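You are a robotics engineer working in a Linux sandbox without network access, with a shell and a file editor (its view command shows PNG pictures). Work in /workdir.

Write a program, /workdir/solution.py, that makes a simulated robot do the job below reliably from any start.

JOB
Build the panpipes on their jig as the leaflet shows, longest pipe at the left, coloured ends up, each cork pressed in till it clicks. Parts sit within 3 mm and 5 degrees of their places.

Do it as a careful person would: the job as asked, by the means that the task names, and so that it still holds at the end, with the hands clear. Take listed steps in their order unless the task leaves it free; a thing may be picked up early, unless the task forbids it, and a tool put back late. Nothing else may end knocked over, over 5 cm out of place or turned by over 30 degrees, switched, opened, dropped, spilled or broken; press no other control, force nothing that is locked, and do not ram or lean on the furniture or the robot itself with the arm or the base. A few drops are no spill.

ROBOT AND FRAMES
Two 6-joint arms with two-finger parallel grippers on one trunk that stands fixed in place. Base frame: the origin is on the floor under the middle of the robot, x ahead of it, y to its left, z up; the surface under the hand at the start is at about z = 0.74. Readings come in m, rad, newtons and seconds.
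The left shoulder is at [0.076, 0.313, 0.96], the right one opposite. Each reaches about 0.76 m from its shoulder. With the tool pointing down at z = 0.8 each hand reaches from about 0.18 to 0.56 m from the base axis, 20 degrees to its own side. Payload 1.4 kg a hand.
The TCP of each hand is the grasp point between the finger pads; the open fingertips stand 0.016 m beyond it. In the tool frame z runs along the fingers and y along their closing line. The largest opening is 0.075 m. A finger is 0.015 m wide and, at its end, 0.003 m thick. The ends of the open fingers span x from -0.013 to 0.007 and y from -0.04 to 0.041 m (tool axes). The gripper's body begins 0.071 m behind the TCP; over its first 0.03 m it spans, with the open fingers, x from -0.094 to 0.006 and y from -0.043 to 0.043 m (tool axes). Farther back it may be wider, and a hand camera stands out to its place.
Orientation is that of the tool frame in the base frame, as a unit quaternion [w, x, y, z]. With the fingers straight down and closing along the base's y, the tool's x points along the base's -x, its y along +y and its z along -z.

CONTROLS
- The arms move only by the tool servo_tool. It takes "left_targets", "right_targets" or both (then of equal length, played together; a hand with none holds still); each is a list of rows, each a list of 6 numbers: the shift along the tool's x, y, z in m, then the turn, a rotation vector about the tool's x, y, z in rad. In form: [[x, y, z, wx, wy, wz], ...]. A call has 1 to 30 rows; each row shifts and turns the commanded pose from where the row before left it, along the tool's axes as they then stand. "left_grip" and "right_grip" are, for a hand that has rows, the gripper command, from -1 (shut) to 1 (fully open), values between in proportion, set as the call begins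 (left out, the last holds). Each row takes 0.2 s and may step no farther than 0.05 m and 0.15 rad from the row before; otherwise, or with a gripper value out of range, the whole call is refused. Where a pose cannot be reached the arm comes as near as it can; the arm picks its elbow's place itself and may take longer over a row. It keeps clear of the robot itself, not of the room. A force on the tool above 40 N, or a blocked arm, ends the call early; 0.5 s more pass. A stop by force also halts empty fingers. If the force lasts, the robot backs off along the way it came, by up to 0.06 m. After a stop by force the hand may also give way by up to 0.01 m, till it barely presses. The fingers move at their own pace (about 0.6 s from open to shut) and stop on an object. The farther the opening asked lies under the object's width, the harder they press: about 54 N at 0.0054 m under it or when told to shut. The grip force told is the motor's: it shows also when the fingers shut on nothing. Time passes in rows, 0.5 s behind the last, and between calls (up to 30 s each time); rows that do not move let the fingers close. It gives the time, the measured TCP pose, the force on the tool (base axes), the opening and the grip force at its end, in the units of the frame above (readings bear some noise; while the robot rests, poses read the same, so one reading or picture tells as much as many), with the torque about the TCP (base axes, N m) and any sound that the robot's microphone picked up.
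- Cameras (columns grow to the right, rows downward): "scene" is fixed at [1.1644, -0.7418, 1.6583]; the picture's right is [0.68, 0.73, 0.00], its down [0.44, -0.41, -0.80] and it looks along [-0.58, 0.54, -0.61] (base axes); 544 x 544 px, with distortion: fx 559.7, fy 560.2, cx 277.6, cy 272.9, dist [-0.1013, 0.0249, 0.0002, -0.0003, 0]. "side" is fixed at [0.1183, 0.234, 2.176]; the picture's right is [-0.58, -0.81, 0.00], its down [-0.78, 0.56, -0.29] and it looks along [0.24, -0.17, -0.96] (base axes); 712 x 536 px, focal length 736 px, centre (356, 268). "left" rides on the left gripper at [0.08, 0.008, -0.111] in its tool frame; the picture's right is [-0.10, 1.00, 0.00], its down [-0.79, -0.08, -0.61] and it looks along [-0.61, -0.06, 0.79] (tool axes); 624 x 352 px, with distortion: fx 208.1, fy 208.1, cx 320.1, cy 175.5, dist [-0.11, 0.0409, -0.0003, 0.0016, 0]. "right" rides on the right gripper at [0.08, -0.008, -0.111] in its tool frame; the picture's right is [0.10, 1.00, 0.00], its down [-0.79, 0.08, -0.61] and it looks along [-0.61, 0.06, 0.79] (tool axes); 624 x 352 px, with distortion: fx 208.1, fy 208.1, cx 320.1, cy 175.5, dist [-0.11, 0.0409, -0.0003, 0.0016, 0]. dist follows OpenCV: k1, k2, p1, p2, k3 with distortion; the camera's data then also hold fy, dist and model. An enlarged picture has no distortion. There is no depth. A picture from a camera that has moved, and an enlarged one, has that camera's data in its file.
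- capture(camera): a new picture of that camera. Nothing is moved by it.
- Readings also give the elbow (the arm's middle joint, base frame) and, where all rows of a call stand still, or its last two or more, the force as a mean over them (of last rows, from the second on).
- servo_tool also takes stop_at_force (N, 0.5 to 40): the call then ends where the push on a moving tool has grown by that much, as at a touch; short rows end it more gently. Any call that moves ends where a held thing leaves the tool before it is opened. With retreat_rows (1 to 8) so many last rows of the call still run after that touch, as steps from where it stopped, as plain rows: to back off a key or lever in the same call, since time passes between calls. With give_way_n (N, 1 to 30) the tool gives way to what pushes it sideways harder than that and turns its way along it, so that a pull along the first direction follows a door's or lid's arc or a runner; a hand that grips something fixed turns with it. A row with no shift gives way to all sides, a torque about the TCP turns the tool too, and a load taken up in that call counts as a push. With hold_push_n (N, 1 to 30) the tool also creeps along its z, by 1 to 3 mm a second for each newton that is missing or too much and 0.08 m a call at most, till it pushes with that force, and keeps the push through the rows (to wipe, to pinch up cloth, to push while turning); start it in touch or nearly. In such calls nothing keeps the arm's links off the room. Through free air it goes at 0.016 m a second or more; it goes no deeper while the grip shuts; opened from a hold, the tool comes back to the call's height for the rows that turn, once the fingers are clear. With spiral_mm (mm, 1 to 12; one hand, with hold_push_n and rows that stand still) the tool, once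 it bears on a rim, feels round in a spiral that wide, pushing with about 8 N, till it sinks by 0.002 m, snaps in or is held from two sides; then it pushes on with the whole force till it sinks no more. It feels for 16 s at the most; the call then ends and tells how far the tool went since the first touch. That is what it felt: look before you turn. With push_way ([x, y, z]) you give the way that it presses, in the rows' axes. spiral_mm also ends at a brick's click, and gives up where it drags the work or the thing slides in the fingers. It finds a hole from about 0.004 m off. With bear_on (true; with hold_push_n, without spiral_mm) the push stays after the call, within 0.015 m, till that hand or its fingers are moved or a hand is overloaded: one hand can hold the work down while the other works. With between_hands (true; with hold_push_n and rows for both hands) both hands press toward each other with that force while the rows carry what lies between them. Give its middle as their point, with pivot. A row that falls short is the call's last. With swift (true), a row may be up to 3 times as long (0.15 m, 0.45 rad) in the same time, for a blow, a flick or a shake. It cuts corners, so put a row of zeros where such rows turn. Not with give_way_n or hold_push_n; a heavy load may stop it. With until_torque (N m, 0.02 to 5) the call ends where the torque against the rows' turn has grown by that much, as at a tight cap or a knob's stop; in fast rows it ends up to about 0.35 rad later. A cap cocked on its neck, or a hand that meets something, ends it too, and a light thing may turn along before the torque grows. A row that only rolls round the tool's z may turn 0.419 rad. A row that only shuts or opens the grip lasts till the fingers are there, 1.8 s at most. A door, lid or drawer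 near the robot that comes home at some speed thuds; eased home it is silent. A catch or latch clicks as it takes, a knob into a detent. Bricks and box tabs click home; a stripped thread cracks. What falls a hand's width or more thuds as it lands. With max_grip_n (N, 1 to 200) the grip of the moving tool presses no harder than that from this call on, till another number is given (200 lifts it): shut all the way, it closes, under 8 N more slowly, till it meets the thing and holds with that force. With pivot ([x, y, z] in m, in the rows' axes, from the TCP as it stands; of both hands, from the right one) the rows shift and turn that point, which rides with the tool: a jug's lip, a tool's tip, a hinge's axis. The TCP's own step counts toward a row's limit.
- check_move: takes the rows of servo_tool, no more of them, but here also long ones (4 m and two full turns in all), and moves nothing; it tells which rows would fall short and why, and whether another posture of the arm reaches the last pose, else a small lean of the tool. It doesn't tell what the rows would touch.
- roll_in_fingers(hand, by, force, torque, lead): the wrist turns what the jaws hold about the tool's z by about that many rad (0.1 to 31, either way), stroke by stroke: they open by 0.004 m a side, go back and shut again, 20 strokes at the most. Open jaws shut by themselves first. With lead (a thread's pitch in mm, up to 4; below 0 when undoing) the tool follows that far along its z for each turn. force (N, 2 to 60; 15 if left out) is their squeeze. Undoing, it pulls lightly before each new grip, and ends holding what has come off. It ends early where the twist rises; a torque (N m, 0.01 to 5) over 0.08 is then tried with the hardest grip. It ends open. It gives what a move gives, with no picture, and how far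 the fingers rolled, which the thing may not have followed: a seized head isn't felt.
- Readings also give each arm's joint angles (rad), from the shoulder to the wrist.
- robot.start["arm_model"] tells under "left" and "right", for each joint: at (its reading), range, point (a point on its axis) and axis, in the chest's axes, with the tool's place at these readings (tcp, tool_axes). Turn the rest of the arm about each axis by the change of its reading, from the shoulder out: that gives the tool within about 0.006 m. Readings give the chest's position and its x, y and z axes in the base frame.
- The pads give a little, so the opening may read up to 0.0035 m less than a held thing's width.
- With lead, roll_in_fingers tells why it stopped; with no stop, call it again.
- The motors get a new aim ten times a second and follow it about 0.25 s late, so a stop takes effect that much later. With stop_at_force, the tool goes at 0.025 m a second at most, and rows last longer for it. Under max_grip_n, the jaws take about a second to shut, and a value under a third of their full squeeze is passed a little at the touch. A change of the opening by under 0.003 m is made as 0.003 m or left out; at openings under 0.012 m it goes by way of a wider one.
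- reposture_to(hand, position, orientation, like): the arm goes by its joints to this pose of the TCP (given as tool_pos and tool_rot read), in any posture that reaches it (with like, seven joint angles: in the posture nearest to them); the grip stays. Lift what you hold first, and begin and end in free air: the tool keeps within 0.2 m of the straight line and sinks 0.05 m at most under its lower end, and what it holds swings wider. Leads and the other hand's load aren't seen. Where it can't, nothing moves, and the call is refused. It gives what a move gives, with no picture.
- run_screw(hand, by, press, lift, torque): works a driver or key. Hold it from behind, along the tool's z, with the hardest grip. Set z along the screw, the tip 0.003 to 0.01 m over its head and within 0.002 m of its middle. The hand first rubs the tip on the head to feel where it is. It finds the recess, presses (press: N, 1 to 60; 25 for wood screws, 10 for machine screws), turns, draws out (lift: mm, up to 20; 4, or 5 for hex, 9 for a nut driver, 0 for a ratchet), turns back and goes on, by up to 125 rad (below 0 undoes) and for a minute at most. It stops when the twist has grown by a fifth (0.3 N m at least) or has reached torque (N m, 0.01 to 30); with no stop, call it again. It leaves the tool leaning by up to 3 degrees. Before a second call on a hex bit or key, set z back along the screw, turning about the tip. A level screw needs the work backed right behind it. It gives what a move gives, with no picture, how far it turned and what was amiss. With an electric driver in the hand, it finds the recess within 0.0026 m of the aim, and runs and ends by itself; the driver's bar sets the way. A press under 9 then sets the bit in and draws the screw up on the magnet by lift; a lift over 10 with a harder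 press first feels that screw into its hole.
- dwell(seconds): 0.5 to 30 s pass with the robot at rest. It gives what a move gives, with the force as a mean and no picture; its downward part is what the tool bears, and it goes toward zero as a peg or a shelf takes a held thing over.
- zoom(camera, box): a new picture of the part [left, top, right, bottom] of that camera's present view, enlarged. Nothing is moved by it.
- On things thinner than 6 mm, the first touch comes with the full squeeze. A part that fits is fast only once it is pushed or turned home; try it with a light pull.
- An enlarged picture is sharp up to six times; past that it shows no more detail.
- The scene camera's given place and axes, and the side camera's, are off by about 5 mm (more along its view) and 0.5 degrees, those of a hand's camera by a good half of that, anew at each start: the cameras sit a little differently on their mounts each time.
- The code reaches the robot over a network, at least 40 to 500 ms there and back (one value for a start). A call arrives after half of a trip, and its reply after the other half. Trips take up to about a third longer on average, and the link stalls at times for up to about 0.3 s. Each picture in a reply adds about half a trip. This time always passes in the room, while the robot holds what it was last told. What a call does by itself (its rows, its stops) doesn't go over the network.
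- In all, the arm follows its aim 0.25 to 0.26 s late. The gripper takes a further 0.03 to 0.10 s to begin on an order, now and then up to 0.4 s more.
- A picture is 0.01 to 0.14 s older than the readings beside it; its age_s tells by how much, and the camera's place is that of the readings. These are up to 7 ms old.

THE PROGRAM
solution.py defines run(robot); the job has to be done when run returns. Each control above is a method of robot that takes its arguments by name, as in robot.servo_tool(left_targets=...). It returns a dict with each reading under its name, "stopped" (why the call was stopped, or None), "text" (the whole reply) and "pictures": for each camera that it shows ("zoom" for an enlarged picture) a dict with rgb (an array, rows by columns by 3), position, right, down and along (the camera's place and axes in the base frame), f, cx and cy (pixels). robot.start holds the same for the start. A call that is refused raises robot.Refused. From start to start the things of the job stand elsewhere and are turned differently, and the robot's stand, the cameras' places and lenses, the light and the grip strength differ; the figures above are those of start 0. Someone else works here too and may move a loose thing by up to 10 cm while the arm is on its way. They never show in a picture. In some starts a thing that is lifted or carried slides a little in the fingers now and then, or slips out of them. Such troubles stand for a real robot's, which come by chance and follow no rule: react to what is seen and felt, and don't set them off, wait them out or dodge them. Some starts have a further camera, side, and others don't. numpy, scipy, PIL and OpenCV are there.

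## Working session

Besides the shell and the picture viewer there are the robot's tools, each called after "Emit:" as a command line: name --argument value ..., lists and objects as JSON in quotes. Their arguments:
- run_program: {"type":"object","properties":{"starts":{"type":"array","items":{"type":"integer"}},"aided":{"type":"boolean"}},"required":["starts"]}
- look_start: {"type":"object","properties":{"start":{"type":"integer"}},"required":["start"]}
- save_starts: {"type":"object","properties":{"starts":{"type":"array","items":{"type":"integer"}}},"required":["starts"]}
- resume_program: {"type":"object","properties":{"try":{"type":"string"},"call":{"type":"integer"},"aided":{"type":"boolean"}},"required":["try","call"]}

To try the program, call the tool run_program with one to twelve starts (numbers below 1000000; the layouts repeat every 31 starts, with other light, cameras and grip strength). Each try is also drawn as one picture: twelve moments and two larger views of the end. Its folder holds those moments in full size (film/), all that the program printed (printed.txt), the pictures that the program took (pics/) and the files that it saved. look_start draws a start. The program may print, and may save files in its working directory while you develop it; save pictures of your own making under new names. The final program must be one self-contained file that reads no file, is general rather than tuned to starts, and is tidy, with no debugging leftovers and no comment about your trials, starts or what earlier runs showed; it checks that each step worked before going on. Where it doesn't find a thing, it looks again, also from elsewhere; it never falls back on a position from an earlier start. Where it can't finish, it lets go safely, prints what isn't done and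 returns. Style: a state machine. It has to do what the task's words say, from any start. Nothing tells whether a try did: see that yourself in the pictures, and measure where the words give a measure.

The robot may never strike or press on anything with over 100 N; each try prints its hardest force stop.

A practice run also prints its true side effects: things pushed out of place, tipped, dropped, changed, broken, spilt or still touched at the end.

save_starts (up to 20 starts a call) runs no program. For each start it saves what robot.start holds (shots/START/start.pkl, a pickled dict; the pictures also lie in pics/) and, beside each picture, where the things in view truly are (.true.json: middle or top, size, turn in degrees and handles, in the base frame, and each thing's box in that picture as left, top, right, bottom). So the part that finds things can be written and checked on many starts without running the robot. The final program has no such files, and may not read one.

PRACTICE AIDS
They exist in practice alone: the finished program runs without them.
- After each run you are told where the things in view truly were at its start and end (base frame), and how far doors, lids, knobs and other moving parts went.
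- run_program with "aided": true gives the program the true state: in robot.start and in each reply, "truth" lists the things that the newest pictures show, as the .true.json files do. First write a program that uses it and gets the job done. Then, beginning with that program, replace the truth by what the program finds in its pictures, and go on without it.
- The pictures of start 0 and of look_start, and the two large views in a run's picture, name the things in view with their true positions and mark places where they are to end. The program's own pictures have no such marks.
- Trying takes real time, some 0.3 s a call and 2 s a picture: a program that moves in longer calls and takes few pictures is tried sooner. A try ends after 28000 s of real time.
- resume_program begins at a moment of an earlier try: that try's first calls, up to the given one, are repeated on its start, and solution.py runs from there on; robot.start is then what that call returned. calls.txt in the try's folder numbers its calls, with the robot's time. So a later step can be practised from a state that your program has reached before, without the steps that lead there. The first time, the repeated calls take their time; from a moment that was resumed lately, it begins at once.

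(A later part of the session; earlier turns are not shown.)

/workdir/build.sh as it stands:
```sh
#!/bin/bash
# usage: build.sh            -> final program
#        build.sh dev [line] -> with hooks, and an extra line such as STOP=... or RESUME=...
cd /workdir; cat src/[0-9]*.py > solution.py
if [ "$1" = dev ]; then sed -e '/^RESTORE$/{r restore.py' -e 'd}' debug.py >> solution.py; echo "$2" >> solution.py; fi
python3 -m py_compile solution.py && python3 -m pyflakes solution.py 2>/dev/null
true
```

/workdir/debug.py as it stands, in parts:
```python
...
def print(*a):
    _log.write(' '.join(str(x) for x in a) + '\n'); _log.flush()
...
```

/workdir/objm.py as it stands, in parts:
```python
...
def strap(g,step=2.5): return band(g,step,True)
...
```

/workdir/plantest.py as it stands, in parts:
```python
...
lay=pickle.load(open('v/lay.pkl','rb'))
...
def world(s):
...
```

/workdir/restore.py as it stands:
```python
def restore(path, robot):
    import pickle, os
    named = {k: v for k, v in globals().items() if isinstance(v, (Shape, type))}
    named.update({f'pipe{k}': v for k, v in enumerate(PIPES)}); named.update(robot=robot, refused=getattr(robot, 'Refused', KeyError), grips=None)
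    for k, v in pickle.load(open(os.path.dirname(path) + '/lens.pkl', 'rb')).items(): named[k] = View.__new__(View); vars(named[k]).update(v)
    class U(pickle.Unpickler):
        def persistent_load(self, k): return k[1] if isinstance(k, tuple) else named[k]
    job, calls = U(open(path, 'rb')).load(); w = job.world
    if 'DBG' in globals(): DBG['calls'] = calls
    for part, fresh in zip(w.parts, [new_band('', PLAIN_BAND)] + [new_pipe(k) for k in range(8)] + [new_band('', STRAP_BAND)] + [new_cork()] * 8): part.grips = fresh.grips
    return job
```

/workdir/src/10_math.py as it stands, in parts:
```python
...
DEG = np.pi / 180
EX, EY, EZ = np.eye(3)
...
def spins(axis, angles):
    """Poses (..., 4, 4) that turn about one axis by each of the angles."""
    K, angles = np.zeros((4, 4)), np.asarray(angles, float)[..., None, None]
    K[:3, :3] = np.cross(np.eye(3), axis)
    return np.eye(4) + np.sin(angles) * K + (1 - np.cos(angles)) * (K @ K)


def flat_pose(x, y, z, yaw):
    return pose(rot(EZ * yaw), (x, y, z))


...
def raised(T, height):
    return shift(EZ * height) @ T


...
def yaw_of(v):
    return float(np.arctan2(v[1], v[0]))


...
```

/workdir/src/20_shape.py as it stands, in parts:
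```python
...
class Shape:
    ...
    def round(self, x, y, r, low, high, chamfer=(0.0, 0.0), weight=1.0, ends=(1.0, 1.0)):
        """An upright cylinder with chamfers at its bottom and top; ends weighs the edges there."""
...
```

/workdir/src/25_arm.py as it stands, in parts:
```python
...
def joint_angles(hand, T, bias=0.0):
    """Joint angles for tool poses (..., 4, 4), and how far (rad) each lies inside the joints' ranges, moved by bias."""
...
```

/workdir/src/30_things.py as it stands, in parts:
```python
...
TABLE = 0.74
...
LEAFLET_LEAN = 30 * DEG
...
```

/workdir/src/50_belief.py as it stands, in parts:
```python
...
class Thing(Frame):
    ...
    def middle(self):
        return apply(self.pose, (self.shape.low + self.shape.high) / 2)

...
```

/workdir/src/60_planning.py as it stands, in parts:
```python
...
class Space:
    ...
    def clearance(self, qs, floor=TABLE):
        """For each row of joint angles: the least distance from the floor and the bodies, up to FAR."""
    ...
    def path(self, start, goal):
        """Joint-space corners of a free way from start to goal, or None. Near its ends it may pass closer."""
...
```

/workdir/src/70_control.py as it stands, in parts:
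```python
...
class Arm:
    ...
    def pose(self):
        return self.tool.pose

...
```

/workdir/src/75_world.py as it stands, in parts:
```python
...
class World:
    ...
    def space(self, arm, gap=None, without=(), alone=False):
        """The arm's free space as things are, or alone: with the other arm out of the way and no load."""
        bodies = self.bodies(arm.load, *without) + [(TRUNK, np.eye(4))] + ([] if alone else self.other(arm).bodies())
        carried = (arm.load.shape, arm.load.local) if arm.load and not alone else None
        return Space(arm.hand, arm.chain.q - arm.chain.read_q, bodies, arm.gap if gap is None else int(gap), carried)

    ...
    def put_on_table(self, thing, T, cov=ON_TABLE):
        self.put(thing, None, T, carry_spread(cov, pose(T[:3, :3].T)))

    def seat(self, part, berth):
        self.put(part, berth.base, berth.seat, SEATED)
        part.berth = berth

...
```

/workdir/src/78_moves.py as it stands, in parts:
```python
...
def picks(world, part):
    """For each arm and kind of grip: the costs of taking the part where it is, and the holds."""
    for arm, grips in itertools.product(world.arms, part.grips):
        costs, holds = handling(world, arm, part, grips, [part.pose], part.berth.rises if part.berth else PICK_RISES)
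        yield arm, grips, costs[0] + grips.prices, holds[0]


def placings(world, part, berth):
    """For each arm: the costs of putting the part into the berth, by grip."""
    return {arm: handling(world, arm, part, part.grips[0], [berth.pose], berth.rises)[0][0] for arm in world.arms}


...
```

```bash
cd /workdir/runs/019_start1 && awk '/## pipe 8/,0' log.txt | grep -v -E "^   #[0-9]+ (jig|pipe [1-7])" | cut -c1-150
```

```text
## pipe 8 at [449.6 286.1 788.3] cost 0.7 right w18 h42/t60 -> jig [ 461.9 -103.7  759.8] 
== approach (call 320, 588s)
   #324 pipe stand 0.87/102 [0.1 1.8 -0.2 0.3 0.1 0.1] sd[0.3 0.3 0.1 0.1 0.1 0.2]
   #324 pipe 8 0.93/101 [-0.2 -0.1 0.1 0.3 -0.1 0.0] sd[0.3 0.4 0.1 0.2 0.2 0.3]
     325 line  err [ 0.6 -1.2 -2.6] turn [-0.46 -0.13  0.14] F [-1.6 -2.1 -0.4] gap 27
     326 line  err [1.1 1.2 1.5] turn [ 0.15 -0.07  0.16] F [-2.4 -3.7 -0.4] gap 27
     327 line  err [-0.  -0.4 -1.2] turn [-0.1   0.16  0.18] F [ 1.2  4.1 -0.2] gap 27
   #328 pipe stand 0.84/97 [-1.3 1.6 0.8 0.1 0.2 0.1] sd[0.3 0.3 0.1 0.1 0.1 0.2]
   #328 pipe 8 0.93/96 [-0.3 -0.3 0.2 -0.0 -0.0 0.0] sd[0.2 0.2 0.1 0.2 0.2 0.3]
     329 line  err [ 0.2 -0.4  2.4] turn [-0.06  0.11  0.15] F [0.2 1.1 1.5] gap 27
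     330 line  err [ 0.9 -0.   0.9] turn [-0.06  0.01  0.05] F [0.  0.5 1.1] gap 27
     331 line  err [ 0.4 -0.5 -1.1] turn [-0.14  0.08  0.11] F [-0.6 -2.7 -0.7] gap 27
== grasp (call 331, 606s)
     332 line  err [ 0.1 -0.4  0.6] turn [-0.04  0.12  0.19] F [-1.8 -3.   0.3] gap 27
     335 line  err [-0.4  0.3 -3.5] turn [-0.03  0.16  0.15] F [0.6 0.1 0. ] gap 17
     336 line  err [-0.1  1.2 -1.2] turn [0.03 0.18 0.2 ] F [ 0.2  0.2 -1.2] gap 17
   #337 pipe 8 0.82/79 [-0.5 1.2 -0.0 0.6 0.1 0.0] sd[0.2 0.2 0.1 0.4 0.4 0.8]
== carry (call 337, 615s)
   #340 pipe 8 0.69/75 [7.0 6.7 -3.3 4.4 -4.7 0.2] sd[0.2 0.2 0.1 0.3 0.3 1.2]
   holding h69/t60 watcher at [255.8   0.2 850.8]
== insert (call 341, 631s)
   #342 pipe 8 0.70/70 [0.1 0.1 -0.0 0.1 -0.2 0.1] sd[0.2 0.2 0.1 0.3 0.3 1.2]
   #343 pipe 8 0.07/23 BAD [0.6 0.4 -0.4 -0.0 0.1 0.0] sd[0.3 0.4 0.2 0.4 0.4 1.2]
  gate 30: part vs seat [-5.3 10.4 40.4] turn [ 6.01 -1.96  0.41]
     344 line h=36.0 err [-0.8  0.8  1.4] turn [ 0.68 -0.48  0.34] F [-2.6 -0.2 -0.4] gap 17
     345 line h=36.0 err [-0.3  0.6  1.1] turn [ 0.33 -0.34  0.19] F [-3.3 -0.3  0.7] gap 17
   #346 pipe 8 0.72/80 [0.1 0.2 -0.1 0.0 0.4 -0.1] sd[0.2 0.2 0.1 0.3 0.3 1.2]
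   #347 pipe 8 0.24/31 BAD [0.7 0.7 -0.2 0.1 -0.1 0.1] sd[0.2 0.3 0.2 0.3 0.3 1.2]
  gate 30: part vs seat [-0.3  1.  37.7] turn [ 0.32 -0.2   0.23]
     348 line h=32.5 err [-0.8  0.6  1.1] turn [ 0.15 -0.05  0.37] F [-0.9  0.1  0. ] gap 17
     349 line h=32.5 err [-0.7  0.5  0.4] turn [ 0.09 -0.14  0.5 ] F [-0.9 -0.4  0.7] gap 17
     350 line h=29.0 err [-1.3  0.3  0.1] turn [ 0.2  -0.01  0.05] F [-1.   1.1  0.5] gap 17
     351 line h=26.0 err [-1.2 -0.2  0.8] turn [ 0.08 -0.02  0.04] F [-0.2  0.3  1.5] gap 17
   #352 pipe 8 0.69/72 [-0.0 0.1 -0.0 0.1 0.2 -0.1] sd[0.2 0.2 0.1 0.3 0.3 1.2]
   #353 pipe 8 0.45/39 BAD [1.1 1.2 -1.0 0.0 0.0 0.1] sd[0.2 0.3 0.1 0.3 0.3 1.2]
  gate 30: part vs seat [-1.2  0.6 26.6] turn [0.04 0.   0.07]
     354 line h=16.6 err [1.4 7.7 8.2] turn [ 1.96 -0.65  0.65] F [-2.6 -1.1  7.3] gap 17
!! MISHAP the pipe 8 sticks on its way down
== recover (call 354, 647s)
== carry (call 358, 656s)
   #361 pipe 8 0.64/68 [-3.2 -2.6 0.1 -2.1 2.6 -0.1] sd[0.2 0.2 0.1 0.8 0.9 1.5]
   holding h58/t54 watcher at [267.3  32.1 859. ]
== insert (call 362, 673s)
   #363 pipe 8 0.74/68 [-0.4 -0.2 0.1 -0.2 0.5 -0.1] sd[0.2 0.2 0.1 0.7 0.7 1.5]
   #364 pipe 8 0.14/62 BAD [1.0 0.8 -1.3 -1.2 1.3 0.2] sd[0.3 0.3 0.1 0.3 0.3 1.5]
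  gate 30: part vs seat [-4.  -3.6 43.7] turn [-3.27  2.14 -0.39]
     365 line h=36.0 err [ 0.2 -0.8  1. ] turn [-0.33  0.01  0.07] F [0.1 0.8 1.1] gap 17
     366 line h=36.0 err [-0.2  0.1  0.1] turn [-0.4  -0.32  0.28] F [0.7 0.1 0.8] gap 17
   #367 pipe 8 0.65/67 [-0.2 -0.1 -0.0 -0.3 0.5 -0.1] sd[0.2 0.2 0.1 0.6 0.7 1.5]
   #368 pipe 8 0.16/61 BAD [0.5 0.7 -0.0 -0.2 0.4 0.1] sd[0.2 0.3 0.1 0.3 0.3 1.5]
  gate 30: part vs seat [-0.3 -0.3 36.5] turn [-0.84 -0.05  0.1 ]
     369 line h=32.5 err [ 0.5 -0.1  1. ] turn [-0.32 -0.15 -0.17] F [ 0.2 -0.6  0.7] gap 17
     370 line h=29.0 err [ 0.9 -1.   0.1] turn [-0.13 -0.03 -0.29] F [-0.9  0.7  0.7] gap 17
     371 line h=26.0 err [ 0.2 -0.8 -0.2] turn [-0.07 -0.06 -0.37] F [-0.6 -0.9  1.2] gap 17
   #372 pipe 8 0.64/63 [-0.1 0.0 0.1 -0.3 0.4 -0.1] sd[0.2 0.2 0.1 0.6 0.6 1.5]
   #373 pipe 8 0.22/74 BAD [0.3 0.6 -0.8 -0.1 0.2 0.0] sd[0.2 0.2 0.1 0.3 0.3 1.5]
  gate 30: part vs seat [ 0.1 -0.7 26.1] turn [-0.53  0.18 -0.41]
     374 line h=16.1 err [2.5 3.8 4.8] turn [ 1.09 -0.43  0.38] F [-2.3  0.2  4.7] gap 17
!! MISHAP the pipe 8 sticks on its way down
== recover (call 374, 689s)
== carry (call 378, 697s)
   #381 pipe 8 0.65/68 [-12.8 -12.1 5.6 -8.1 8.5 -0.3] sd[0.4 0.4 0.1 0.6 0.6 1.7]
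   holding h59/t59 watcher at [299.2  42.2 859.8]
== insert (call 382, 714s)
   #383 pipe 8 0.69/68 [-0.3 -0.3 -0.1 -0.1 0.1 0.2] sd[0.4 0.4 0.1 0.5 0.5 1.7]
   #384 pipe 8 0.78/54 [-1.1 -1.5 0.0 -0.9 0.8 -0.1] sd[0.2 0.3 0.1 0.3 0.2 1.7]
  gate 30: part vs seat [ -8.6 -17.6  51.8] turn [-11.48   5.89  -0.08]
     385 line h=36.0 err [ 0.9 -0.   1. ] turn [-0.12 -0.09  0.16] F [-0.2  0.2  2.4] gap 17
     386 line h=36.0 err [ 0.3 -0.1  0.5] turn [ 0.11 -0.62  0.02] F [ 0.1 -0.8  1.4] gap 17
   #387 pipe 8 0.56/66 [-0.1 0.0 -0.0 -0.0 -0.1 0.2] sd[0.2 0.2 0.1 0.3 0.3 1.7]
   #388 pipe 8 0.84/60 [-0.2 -0.5 0.0 0.0 -0.1 -0.1] sd[0.2 0.2 0.1 0.3 0.2 1.7]
  gate 30: part vs seat [-0.3 -0.5 37.7] turn [ 0.16 -0.86  0.18]
     389 line h=32.5 err [-0.5 -0.4 -0.8] turn [ 0.15 -0.38  0.07] F [ 0.2 -0.8  1.2] gap 17
     390 line h=29.0 err [-0.5 -0.4 -0. ] turn [0.03 0.03 0.14] F [-1.8 -0.6  1.5] gap 17
     391 line h=26.0 err [-0.1 -0.2  0.3] turn [ 0.07 -0.04  0.08] F [-1.4 -1.   1.7] gap 17
   #392 pipe 8 0.64/61 [0.1 0.2 0.1 0.0 -0.1 0.1] sd[0.2 0.2 0.1 0.3 0.2 1.7]
   #393 pipe 8 0.87/56 [0.0 -0.4 -0.0 -0.4 0.2 0.1] sd[0.2 0.2 0.1 0.2 0.2 1.7]
  gate 30: part vs seat [-0.1 -0.2 26.7] turn [-0.13 -0.11  0.31]
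     394 line h=16.7 err [-0.4  0.5 -0.1] turn [-0.05  0.08  0.52] F [0.2 0.8 1.6] gap 17
     395 line h=6.7 err [-0.1  0.3  0.2] turn [-0.01  0.03  0.33] F [-0.3 -1.   1.5] gap 17
     396 line h=-1.2 err [-0.2  0.6  0.9] turn [-0.07  0.02  0.54] F [-1.2  0.1  1.7] gap 17
== release (call 396, 735s)
   #400 pipe 8 0.81/47 [0.1 -0.2 0.1 0.0 -0.1 -0.0] sd[0.3 0.4 0.1 0.3 0.2 0.2]
   #401 pipe 8 0.91/82 [0.4 -0.2 0.2 -0.4 -0.3 -0.0] sd[0.2 0.2 0.1 0.2 0.2 0.2]
   sits 0.4
== choose (call 401, 739s)
## strap band at [600.6  14.4 748. ] cost inf left w27 h91/t45 -> jig [464.  -31.2 809.6] 
== approach (call 401, 739s)
   #405 strap band 0.83/189 [-5.9 2.6 -0.2 -0.1 0.1 0.2] sd[0.2 0.2 0.8 0.3 0.3 0.2]
!! MISHAP the fingers have no room at the strap band
== recover (call 405, 750s)
   #408 cork block 0.91/47 [-2.5 -0.4 0.4 -0.1 0.0 -0.1] sd[0.4 1.0 0.5 0.2 0.3 0.3]
   #408 strap band 0.79/447 [2.8 -1.5 -0.9 0.0 0.4 -0.7] sd[0.2 0.1 0.3 0.1 0.2 0.1]
== choose (call 408, 756s)
## strap band at [600.3  16.1 747.9] cost inf left w27 h91/t45 -> jig [463.6 -30.  809.6] 
== approach (call 408, 756s)
   #411 strap band 0.83/191 [-7.2 1.8 -1.1 -0.1 0.3 0.7] sd[0.2 0.2 0.8 0.3 0.3 0.1]
!! MISHAP the fingers have no room at the strap band
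== recover (call 411, 762s)
   #413 strap band 0.74/456 [2.1 -2.3 -1.5 0.1 0.3 0.1] sd[0.3 0.2 0.2 0.1 0.2 0.1]
== choose (call 413, 767s)
## strap band at [599.7  16.8 747.9] cost inf left w27 h91/t45 -> jig [463.3 -29.2 809.6] 
== approach (call 413, 767s)
   #415 strap band 0.75/149 [-0.8 1.0 1.0 -0.1 -0.1 0.5] sd[0.2 0.2 0.8 0.3 0.3 0.2]
!! MISHAP the fingers have no room at the strap band
Not finished (the fingers have no room at the strap band): strap band is not on the jig; cork is not on the pipe 1; cork is not on the pipe 2; cork is
```

```bash
cd /workdir && cat mont.py && cat > ov.py <<'E'
import sys,cv2,numpy as np,glob,os
run=glob.glob(f'/workdir/runs/{sys.argv[1]}*')[0]
ims=[]
for n in sys.argv[2:]:
    f=f'{run}/o{int(n):04d}.jpg'
    ims.append(cv2.imread(f) if os.path.exists(f) else np.zeros((352,624,3),np.uint8))
ims=[cv2.resize(i,(624,352)) for i in ims]
if len(ims)%2: ims.append(ims[0]*0)
cv2.imwrite('/workdir/v/ov.png',np.vstack([np.hstack(ims[i:i+2]) for i in range(0,len(ims),2)]))
E
grep -n -E "#(19[0-9]|20[0-2]) " runs/019_start1/log.txt | cut -c1-120; python3 ov.py 019 337 340 343 347 197 202
```

```text
import sys,cv2,numpy as np
def mont(files,cols,out,scale=1.0,label=True):
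    ims=[cv2.imread(f) if isinstance(f,str) else f for f in files]
    ims=[cv2.resize(i,None,fx=scale,fy=scale,interpolation=cv2.INTER_AREA if scale<1 else cv2.INTER_CUBIC) for i in ims]
    h=max(i.shape[0] for i in ims); w=max(i.shape[1] for i in ims)
    rows=(len(ims)+cols-1)//cols
    M=np.zeros((rows*h,cols*w,3),np.uint8)
    for k,i in enumerate(ims):
        if label and isinstance(files[k],str):
            i=i.copy(); cv2.putText(i,files[k].split('/')[-1][:-4],(3,14),0,0.5,(0,255,0),1)
        M[k//cols*h:k//cols*h+i.shape[0],k%cols*w:k%cols*w+i.shape[1]]=i
    cv2.imwrite(out,M)
if __name__=='__main__':
    mont(sys.argv[4:],int(sys.argv[2]),sys.argv[1],float(sys.argv[3]))
311:   #197 pipe 5 0.94/95 [1.0 1.5 2.9 0.7 -0.5 -0.0] sd[0.2 0.1 0.1 0.2 0.3 0.8]
313:   #199 pipe 5 0.76/74 [-0.3 -0.2 0.0 -0.2 0.2 0.1] sd[0.2 0.1 0.1 0.2 0.3 0.8]
316:   #201 jig 0.91/97 [0.8 0.2 0.3 0.1 -0.2 0.2] sd[0.2 0.6 0.5 0.1 0.2 0.1]
317:   #201 pipe 4 0.91/21 [0.1 0.4 -0.4 0.1 -0.1 0.0] sd[0.3 0.5 0.3 0.2 0.2 0.2]
318:   #201 pipe 5 0.78/89 [5.1 3.5 -4.9 -0.1 0.3 0.3] sd[0.3 0.2 0.1 0.3 0.4 1.0]
319:   #202 jig 0.85/150 [1.6 -2.5 -0.3 -0.3 0.2 0.1] sd[0.5 0.3 0.2 0.1 0.2 0.1]
320:   #202 pipe 4 0.98/45 [0.3 -0.2 0.2 -0.0 -0.1 -0.0] sd[0.5 0.2 0.2 0.1 0.2 0.2]
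321:   #202 pipe 5 0.04/28 BAD [-0.2 -0.1 0.4 -0.0 0.1 0.0] sd[0.3 0.5 0.2 0.3 0.4 1.0]
```

View /workdir/v/ov.png

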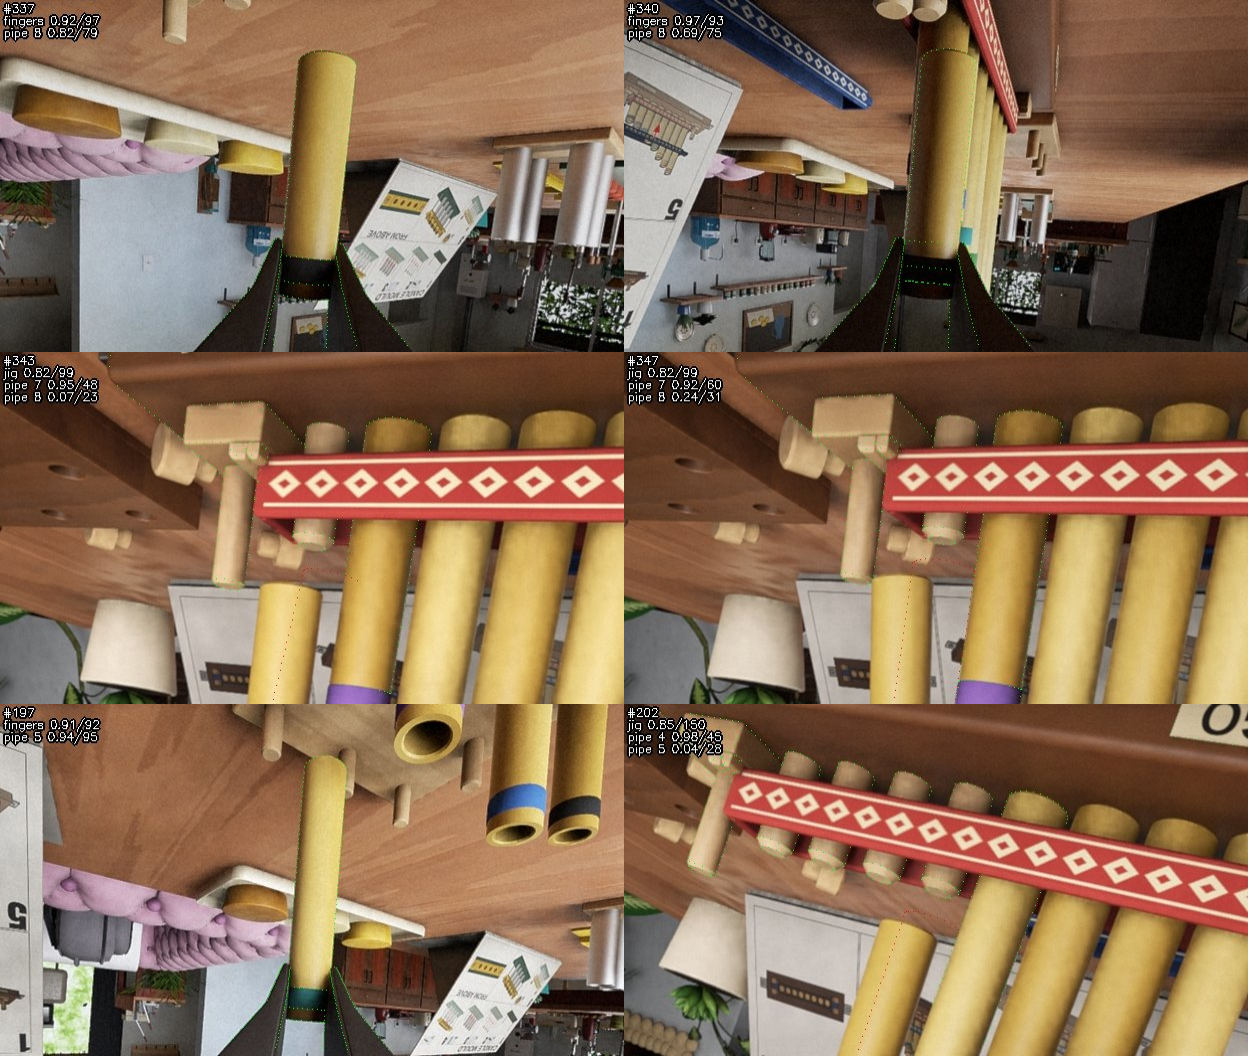

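```bash
cd /workdir && python3 ov.py 019 405 408 415 186; grep -n -E "#(18[0-9]) " runs/019_start1/log.txt | cut -c1-120
```

```text
288:   #181 jig 0.70/262 [-0.8 -0.4 0.4 -0.1 -0.1 -0.2] sd[0.1 0.4 0.5 0.1 0.1 0.1]
289:   #181 pipe 2 0.84/60 [-1.3 -0.2 0.3 -0.0 0.0 0.0] sd[0.2 0.4 0.5 0.2 0.1 0.2]
290:   #181 pipe 1 0.91/141 [0.3 0.1 0.2 0.0 0.7 -0.0] sd[0.1 0.5 0.4 0.2 0.1 0.2]
291:   #182 jig 0.90/126 [-0.1 0.0 -0.1 -0.0 0.0 0.0] sd[0.2 0.2 0.2 0.1 0.1 0.1]
292:   #182 pipe 2 0.86/72 [0.6 0.4 -0.3 0.0 0.0 0.0] sd[0.2 0.2 0.1 0.1 0.1 0.2]
293:   #182 pipe 1 0.86/104 [-0.0 0.3 0.4 0.0 -0.1 -0.0] sd[0.2 0.3 0.1 0.2 0.1 0.2]
298:   #185 pipe stand 0.82/280 [-1.9 2.7 5.5 0.6 -0.3 0.0] sd[0.2 0.2 0.1 0.1 0.1 0.1]
299:   #185 pipe 5 0.92/111 [0.1 -0.0 -0.1 0.1 -0.1 0.0] sd[0.4 0.3 0.2 0.2 0.2 0.2]
303:   #189 pipe stand 0.87/308 [-1.4 0.8 1.2 0.1 0.1 0.1] sd[0.2 0.2 0.1 0.1 0.1 0.1]
304:   #189 pipe 5 0.95/125 [0.1 -0.0 0.1 0.0 -0.1 0.0] sd[0.3 0.2 0.1 0.1 0.2 0.2]
```

View /workdir/v/ov.png

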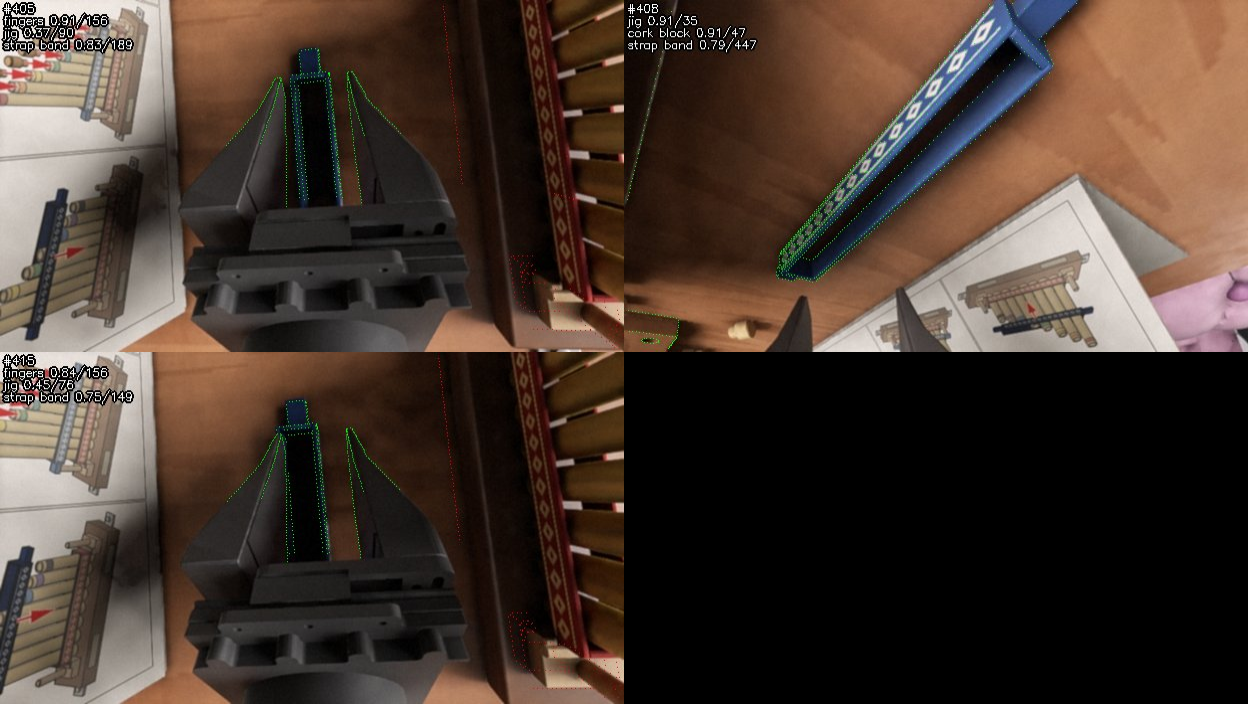

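```bash
cd /workdir && export OMP_NUM_THREADS=1 && ls runs/019_start1/*.pkl | tr '\n' ' ' | sed 's/runs\/019_start1\///g' && cat > t.py <<'E'
from dev import *
class R: pass
job=restore('/workdir/runs/019_start1/ck0401.pkl',R()); w=job.world
print([(t.name,t.middle) for t in w.things[:4]], w.strap.middle, w.leaflet.pose[:3,3])
part=w.strap
for arm in w.arms:
  for grips in part.grips:
    holds=(part.turns[None]@grips.poses[:,None]).reshape(-1,4,4)
    P=part.pose@holds
    sp=w.space(arm,grips.width+7.5,[part],alone=True)
    out=[]
    for h in (0,0.045):
        qs,room=joint_angles(arm.hand,raised(P,h),sp.bias); out.append((room,sp.clearance(qs)))
    room=np.minimum(out[0][0],out[1][0]); cl=np.minimum(out[0][1],out[1][1])
    k=np.argsort(-room)[:6]
    print(arm.hand,grips.width,'room',room[k]/DEG,'clear',cl[k]*1000)
ends=placings(w,part,w.homes[part])
for a in ends: print(a.hand, np.round(ends[a].reshape(9,10),1))
E
python3 t.py
```

```text
ck0010.pkl ck0011.pkl ck0023.pkl ck0026.pkl ck0042.pkl ck0054.pkl ck0057.pkl ck0076.pkl ck0089.pkl ck0092.pkl ck0111.pkl ck0123.pkl ck0126.pkl ck0145.pkl ck0159.pkl ck0163.pkl ck0182.pkl ck0197.pkl ck0200.pkl ck0222.pkl ck0228.pkl ck0232.pkl ck0251.pkl ck0263.pkl ck0266.pkl ck0286.pkl ck0298.pkl ck0301.pkl ck0320.pkl ck0337.pkl ck0341.pkl ck0354.pkl ck0358.pkl ck0362.pkl ck0374.pkl ck0378.pkl ck0382.pkl ck0401.pkl ck0405.pkl ck0408.pkl ck0411.pkl ck0413.pkl ck0415.pkl lens.pkl log.pkl [('jig', array([ 0.464, -0.031,  0.77 ])), ('pipe stand', array([0.504, 0.235, 0.763])), ('cork block', array([ 0.488, -0.273,  0.749])), ('leaflet', array([ 0.786, -0.13 ,  0.868]))] [0.601 0.014 0.748] [ 0.71  -0.134  0.74 ]
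left 27.0 room [16.426 16.198 16.102 15.659 15.252 13.507] clear [-33.206 -33.207 -33.206 -33.205 -33.208 -33.208]
left 3.0 room [ 40.513  39.744  29.912  18.895 -13.02  -15.089] clear [-20.076  -1.674  -1.307 -21.848   9.637 -21.522]
right 27.0 room [ 8.843  8.531  8.148  7.931  6.026 -0.154] clear [-33.22  -33.22  -33.219 -33.22  -33.218 -33.217]
right 3.0 room [ 43.144  36.672  25.833  12.186 -43.95  -45.324] clear [-21.848 -24.423 -27.91  -28.175 -19.818 -20.161]
left [[inf inf inf inf inf inf inf inf inf inf]
 [inf inf inf inf inf inf inf inf inf inf]
 [inf inf inf inf inf inf inf inf inf inf]
 [inf inf inf inf inf inf inf inf inf inf]
 [inf inf inf inf inf inf inf inf inf inf]
 [inf inf inf inf inf inf inf inf inf inf]
 [1.3 inf inf inf inf inf inf inf inf inf]
 [0.4 inf inf inf inf inf inf inf inf inf]
 [0.2 0.3 inf inf inf inf inf inf inf inf]]
right [[inf inf inf inf 1.2 0.  0.  0.  0.  0.6]
 [inf inf inf inf 1.5 0.  0.  0.  0.  0.6]
 [inf inf inf inf inf 0.  0.  0.  0.  0.5]
 [inf inf inf inf inf 0.1 0.  0.  0.  0.4]
 [3.1 1.3 inf inf inf inf 0.  0.  0.  0.3]
 [0.4 0.6 1.3 inf inf inf inf 0.  0.1 inf]
 [0.  0.1 0.6 inf inf inf inf inf inf inf]
 [0.  0.  0.3 inf inf inf inf inf inf inf]
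 [0.  0.  0.1 inf inf inf inf inf inf inf]]
```

```bash
cd /workdir && export OMP_NUM_THREADS=1 && cat > t.py <<'E'
from plantest import *
for s in range(31):
    w,n=world(s); w.put_on_table(w.leaflet,flat_pose(*lay[s]['leaflet'][:2,3],TABLE,0)@spins(EY,LEAFLET_LEAN)) if 'leaflet' in lay[s] else None
    out=[]
    def f(part):
        ends=placings(w,part,w.homes[part]); r=[]
        ways=list(picks(w,part))
        d=min((c+ends[a]).min() for a,g,c,h in ways if g is part.grips[0])
        return f"d{d:.1f} a{min(c.min() for a,g,c,h in ways if g.width>5):.1f} e{min(c.min() for a,g,c,h in ways if g.width<5):.1f}"
    pos=lambda p:f"({p.middle[0]:.2f},{p.middle[1]:.2f},{(yaw_of(p.pose[:3,1])/DEG)%180:.0f})"
    a=f(w.plain); b=f(w.strap); pp=pos(w.plain)
    w.seat(w.plain,w.homes[w.plain])
    for p in w.pipes: w.seat(p,w.homes[p])
    print(s,f"J({w.jig.middle[0]:.2f},{w.jig.middle[1]:.2f}) P{pp} {a} | S{pos(w.strap)} early {b[b.index('a'):]} late {f(w.strap)}".replace('inf','-'))
print(lay[0].keys())
E
python3 t.py
```

```text
0 J(0.45,0.09) P(0.33,0.03,47) d0.2 a0.2 e3.0 | S(0.60,0.11,49) early a1.1 e3.0 late d1.1 a1.1 e3.0
1 J(0.46,-0.02) P(0.29,-0.01,68) d0.2 a0.2 e3.0 | S(0.60,0.03,92) early a- e3.5 late d- a1.6 e3.5
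2 J(0.53,0.06) P(0.32,0.15,126) d0.4 a0.2 e3.0 | S(0.67,0.13,101) early a- e- late d- a- e-
3 J(0.47,0.08) P(0.35,0.24,91) d0.2 a0.2 e3.0 | S(0.59,0.10,51) early a1.1 e3.0 late d- a- e3.0
4 J(0.46,-0.02) P(0.57,0.04,132) d0.2 a0.2 e3.0 | S(0.35,0.00,73) early a0.2 e3.0 late d0.3 a0.2 e3.0
5 J(0.46,0.05) P(0.60,0.33,51) d0.9 a0.8 e3.0 | S(0.67,-0.03,98) early a- e3.0 late d- a- e3.0
6 J(0.46,0.14) P(0.31,0.29,56) d0.2 a0.2 e3.0 | S(0.57,0.13,88) early a0.3 e3.0 late d- a0.3 e-
7 J(0.52,0.03) P(0.67,-0.01,124) d- a1.4 e- | S(0.68,0.21,118) early a1.3 e- late d2.8 a1.3 e3.0
8 J(0.46,0.18) P(0.68,0.41,80) d- a- e3.0 | S(0.60,0.19,95) early a0.5 e3.0 late d3.1 a0.5 e-
9 J(0.50,0.18) P(0.35,0.21,42) d0.2 a0.2 e3.0 | S(0.60,0.25,86) early a- e3.0 late d- a- e3.0
10 J(0.47,0.03) P(0.53,0.05,90) d- a- e3.0 | S(0.60,0.10,80) early a1.5 e3.0 late d1.5 a1.5 e3.0
11 J(0.46,0.13) P(0.32,0.17,53) d0.2 a0.2 e3.0 | S(0.60,0.16,70) early a3.8 e3.0 late d3.8 a3.8 e3.0
12 J(0.46,0.08) P(0.56,0.06,91) d0.3 a0.3 e3.0 | S(0.61,0.08,87) early a- e- late d- a- e-
13 J(0.51,0.13) P(0.32,0.05,111) d0.2 a0.2 e3.0 | S(0.65,0.08,65) early a4.1 e3.0 late d- a4.1 e-
14 J(0.45,0.11) P(0.57,0.10,91) d0.6 a0.3 e3.0 | S(0.64,0.15,93) early a- e3.0 late d- a- e3.0
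15 J(0.46,-0.01) P(0.55,-0.02,97) d0.3 a0.3 e3.0 | S(0.64,-0.22,92) early a- e3.0 late d- a- e3.0
16 J(0.45,0.03) P(0.33,0.02,47) d0.2 a0.2 e3.0 | S(0.60,0.02,108) early a0.5 e3.0 late d- a0.5 e3.0
17 J(0.50,0.09) P(0.37,0.12,86) d0.2 a0.2 e3.0 | S(0.63,0.13,87) early a- e3.9 late d- a- e3.9
18 J(0.46,0.04) P(0.68,0.04,75) d- a- e3.0 | S(0.57,-0.01,104) early a0.5 e3.0 late d- a0.6 e3.0
19 J(0.45,0.07) P(0.57,0.02,85) d1.0 a1.0 e3.0 | S(0.65,-0.02,72) early a1.4 e3.0 late d1.4 a1.4 e3.0
20 J(0.46,0.03) P(0.26,0.19,72) d0.2 a0.2 e3.0 | S(0.32,-0.05,73) early a0.2 e3.0 late d0.3 a0.2 e3.0
21 J(0.46,0.08) P(0.60,0.05,0) d0.5 a0.5 e3.0 | S(0.40,0.14,86) early a0.5 e3.0 late d1.1 a0.8 e3.0
22 J(0.51,0.03) P(0.62,-0.00,73) d1.3 a1.3 e3.0 | S(0.39,-0.02,65) early a0.2 e3.0 late d0.7 a0.2 e3.0
23 J(0.50,0.03) P(0.70,0.35,64) d- a- e- | S(0.59,0.04,88) early a4.5 e3.0 late d4.5 a4.5 e-
24 J(0.46,0.08) P(0.55,0.06,90) d0.2 a0.2 e3.0 | S(0.62,0.05,81) early a2.4 e3.0 late d2.4 a2.4 e3.2
25 J(0.46,-0.01) P(0.55,-0.04,92) d0.3 a0.3 e3.0 | S(0.65,-0.03,101) early a- e3.0 late d- a- e3.0
26 J(0.45,0.13) P(0.36,0.17,80) d0.2 a0.2 e3.0 | S(0.55,0.14,92) early a0.2 e3.0 late d1.7 a0.2 e-
27 J(0.46,0.08) P(0.32,0.11,60) d0.2 a0.2 e3.0 | S(0.61,0.10,77) early a4.2 e3.0 late d4.2 a4.2 e3.0
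28 J(0.51,0.03) P(0.37,0.01,76) d0.2 a0.2 e3.0 | S(0.68,0.15,63) early a- e3.1 late d- a- e3.1
29 J(0.46,-0.03) P(0.53,-0.03,87) d0.2 a0.2 e3.0 | S(0.62,0.01,79) early a1.4 e3.0 late d1.4 a1.4 e3.0
30 J(0.46,0.08) P(0.25,0.29,82) d0.3 a0.3 e- | S(0.57,0.14,61) early a0.4 e3.0 late d- a0.4 e3.0
dict_keys(['jig', 'block', 'stand'])
```

```bash
cd /workdir && ./build.sh dev 'STOP=lambda job: job.state=="choose" and job.move is not None or job.mishaps>0'
```

```text
(no output)
```

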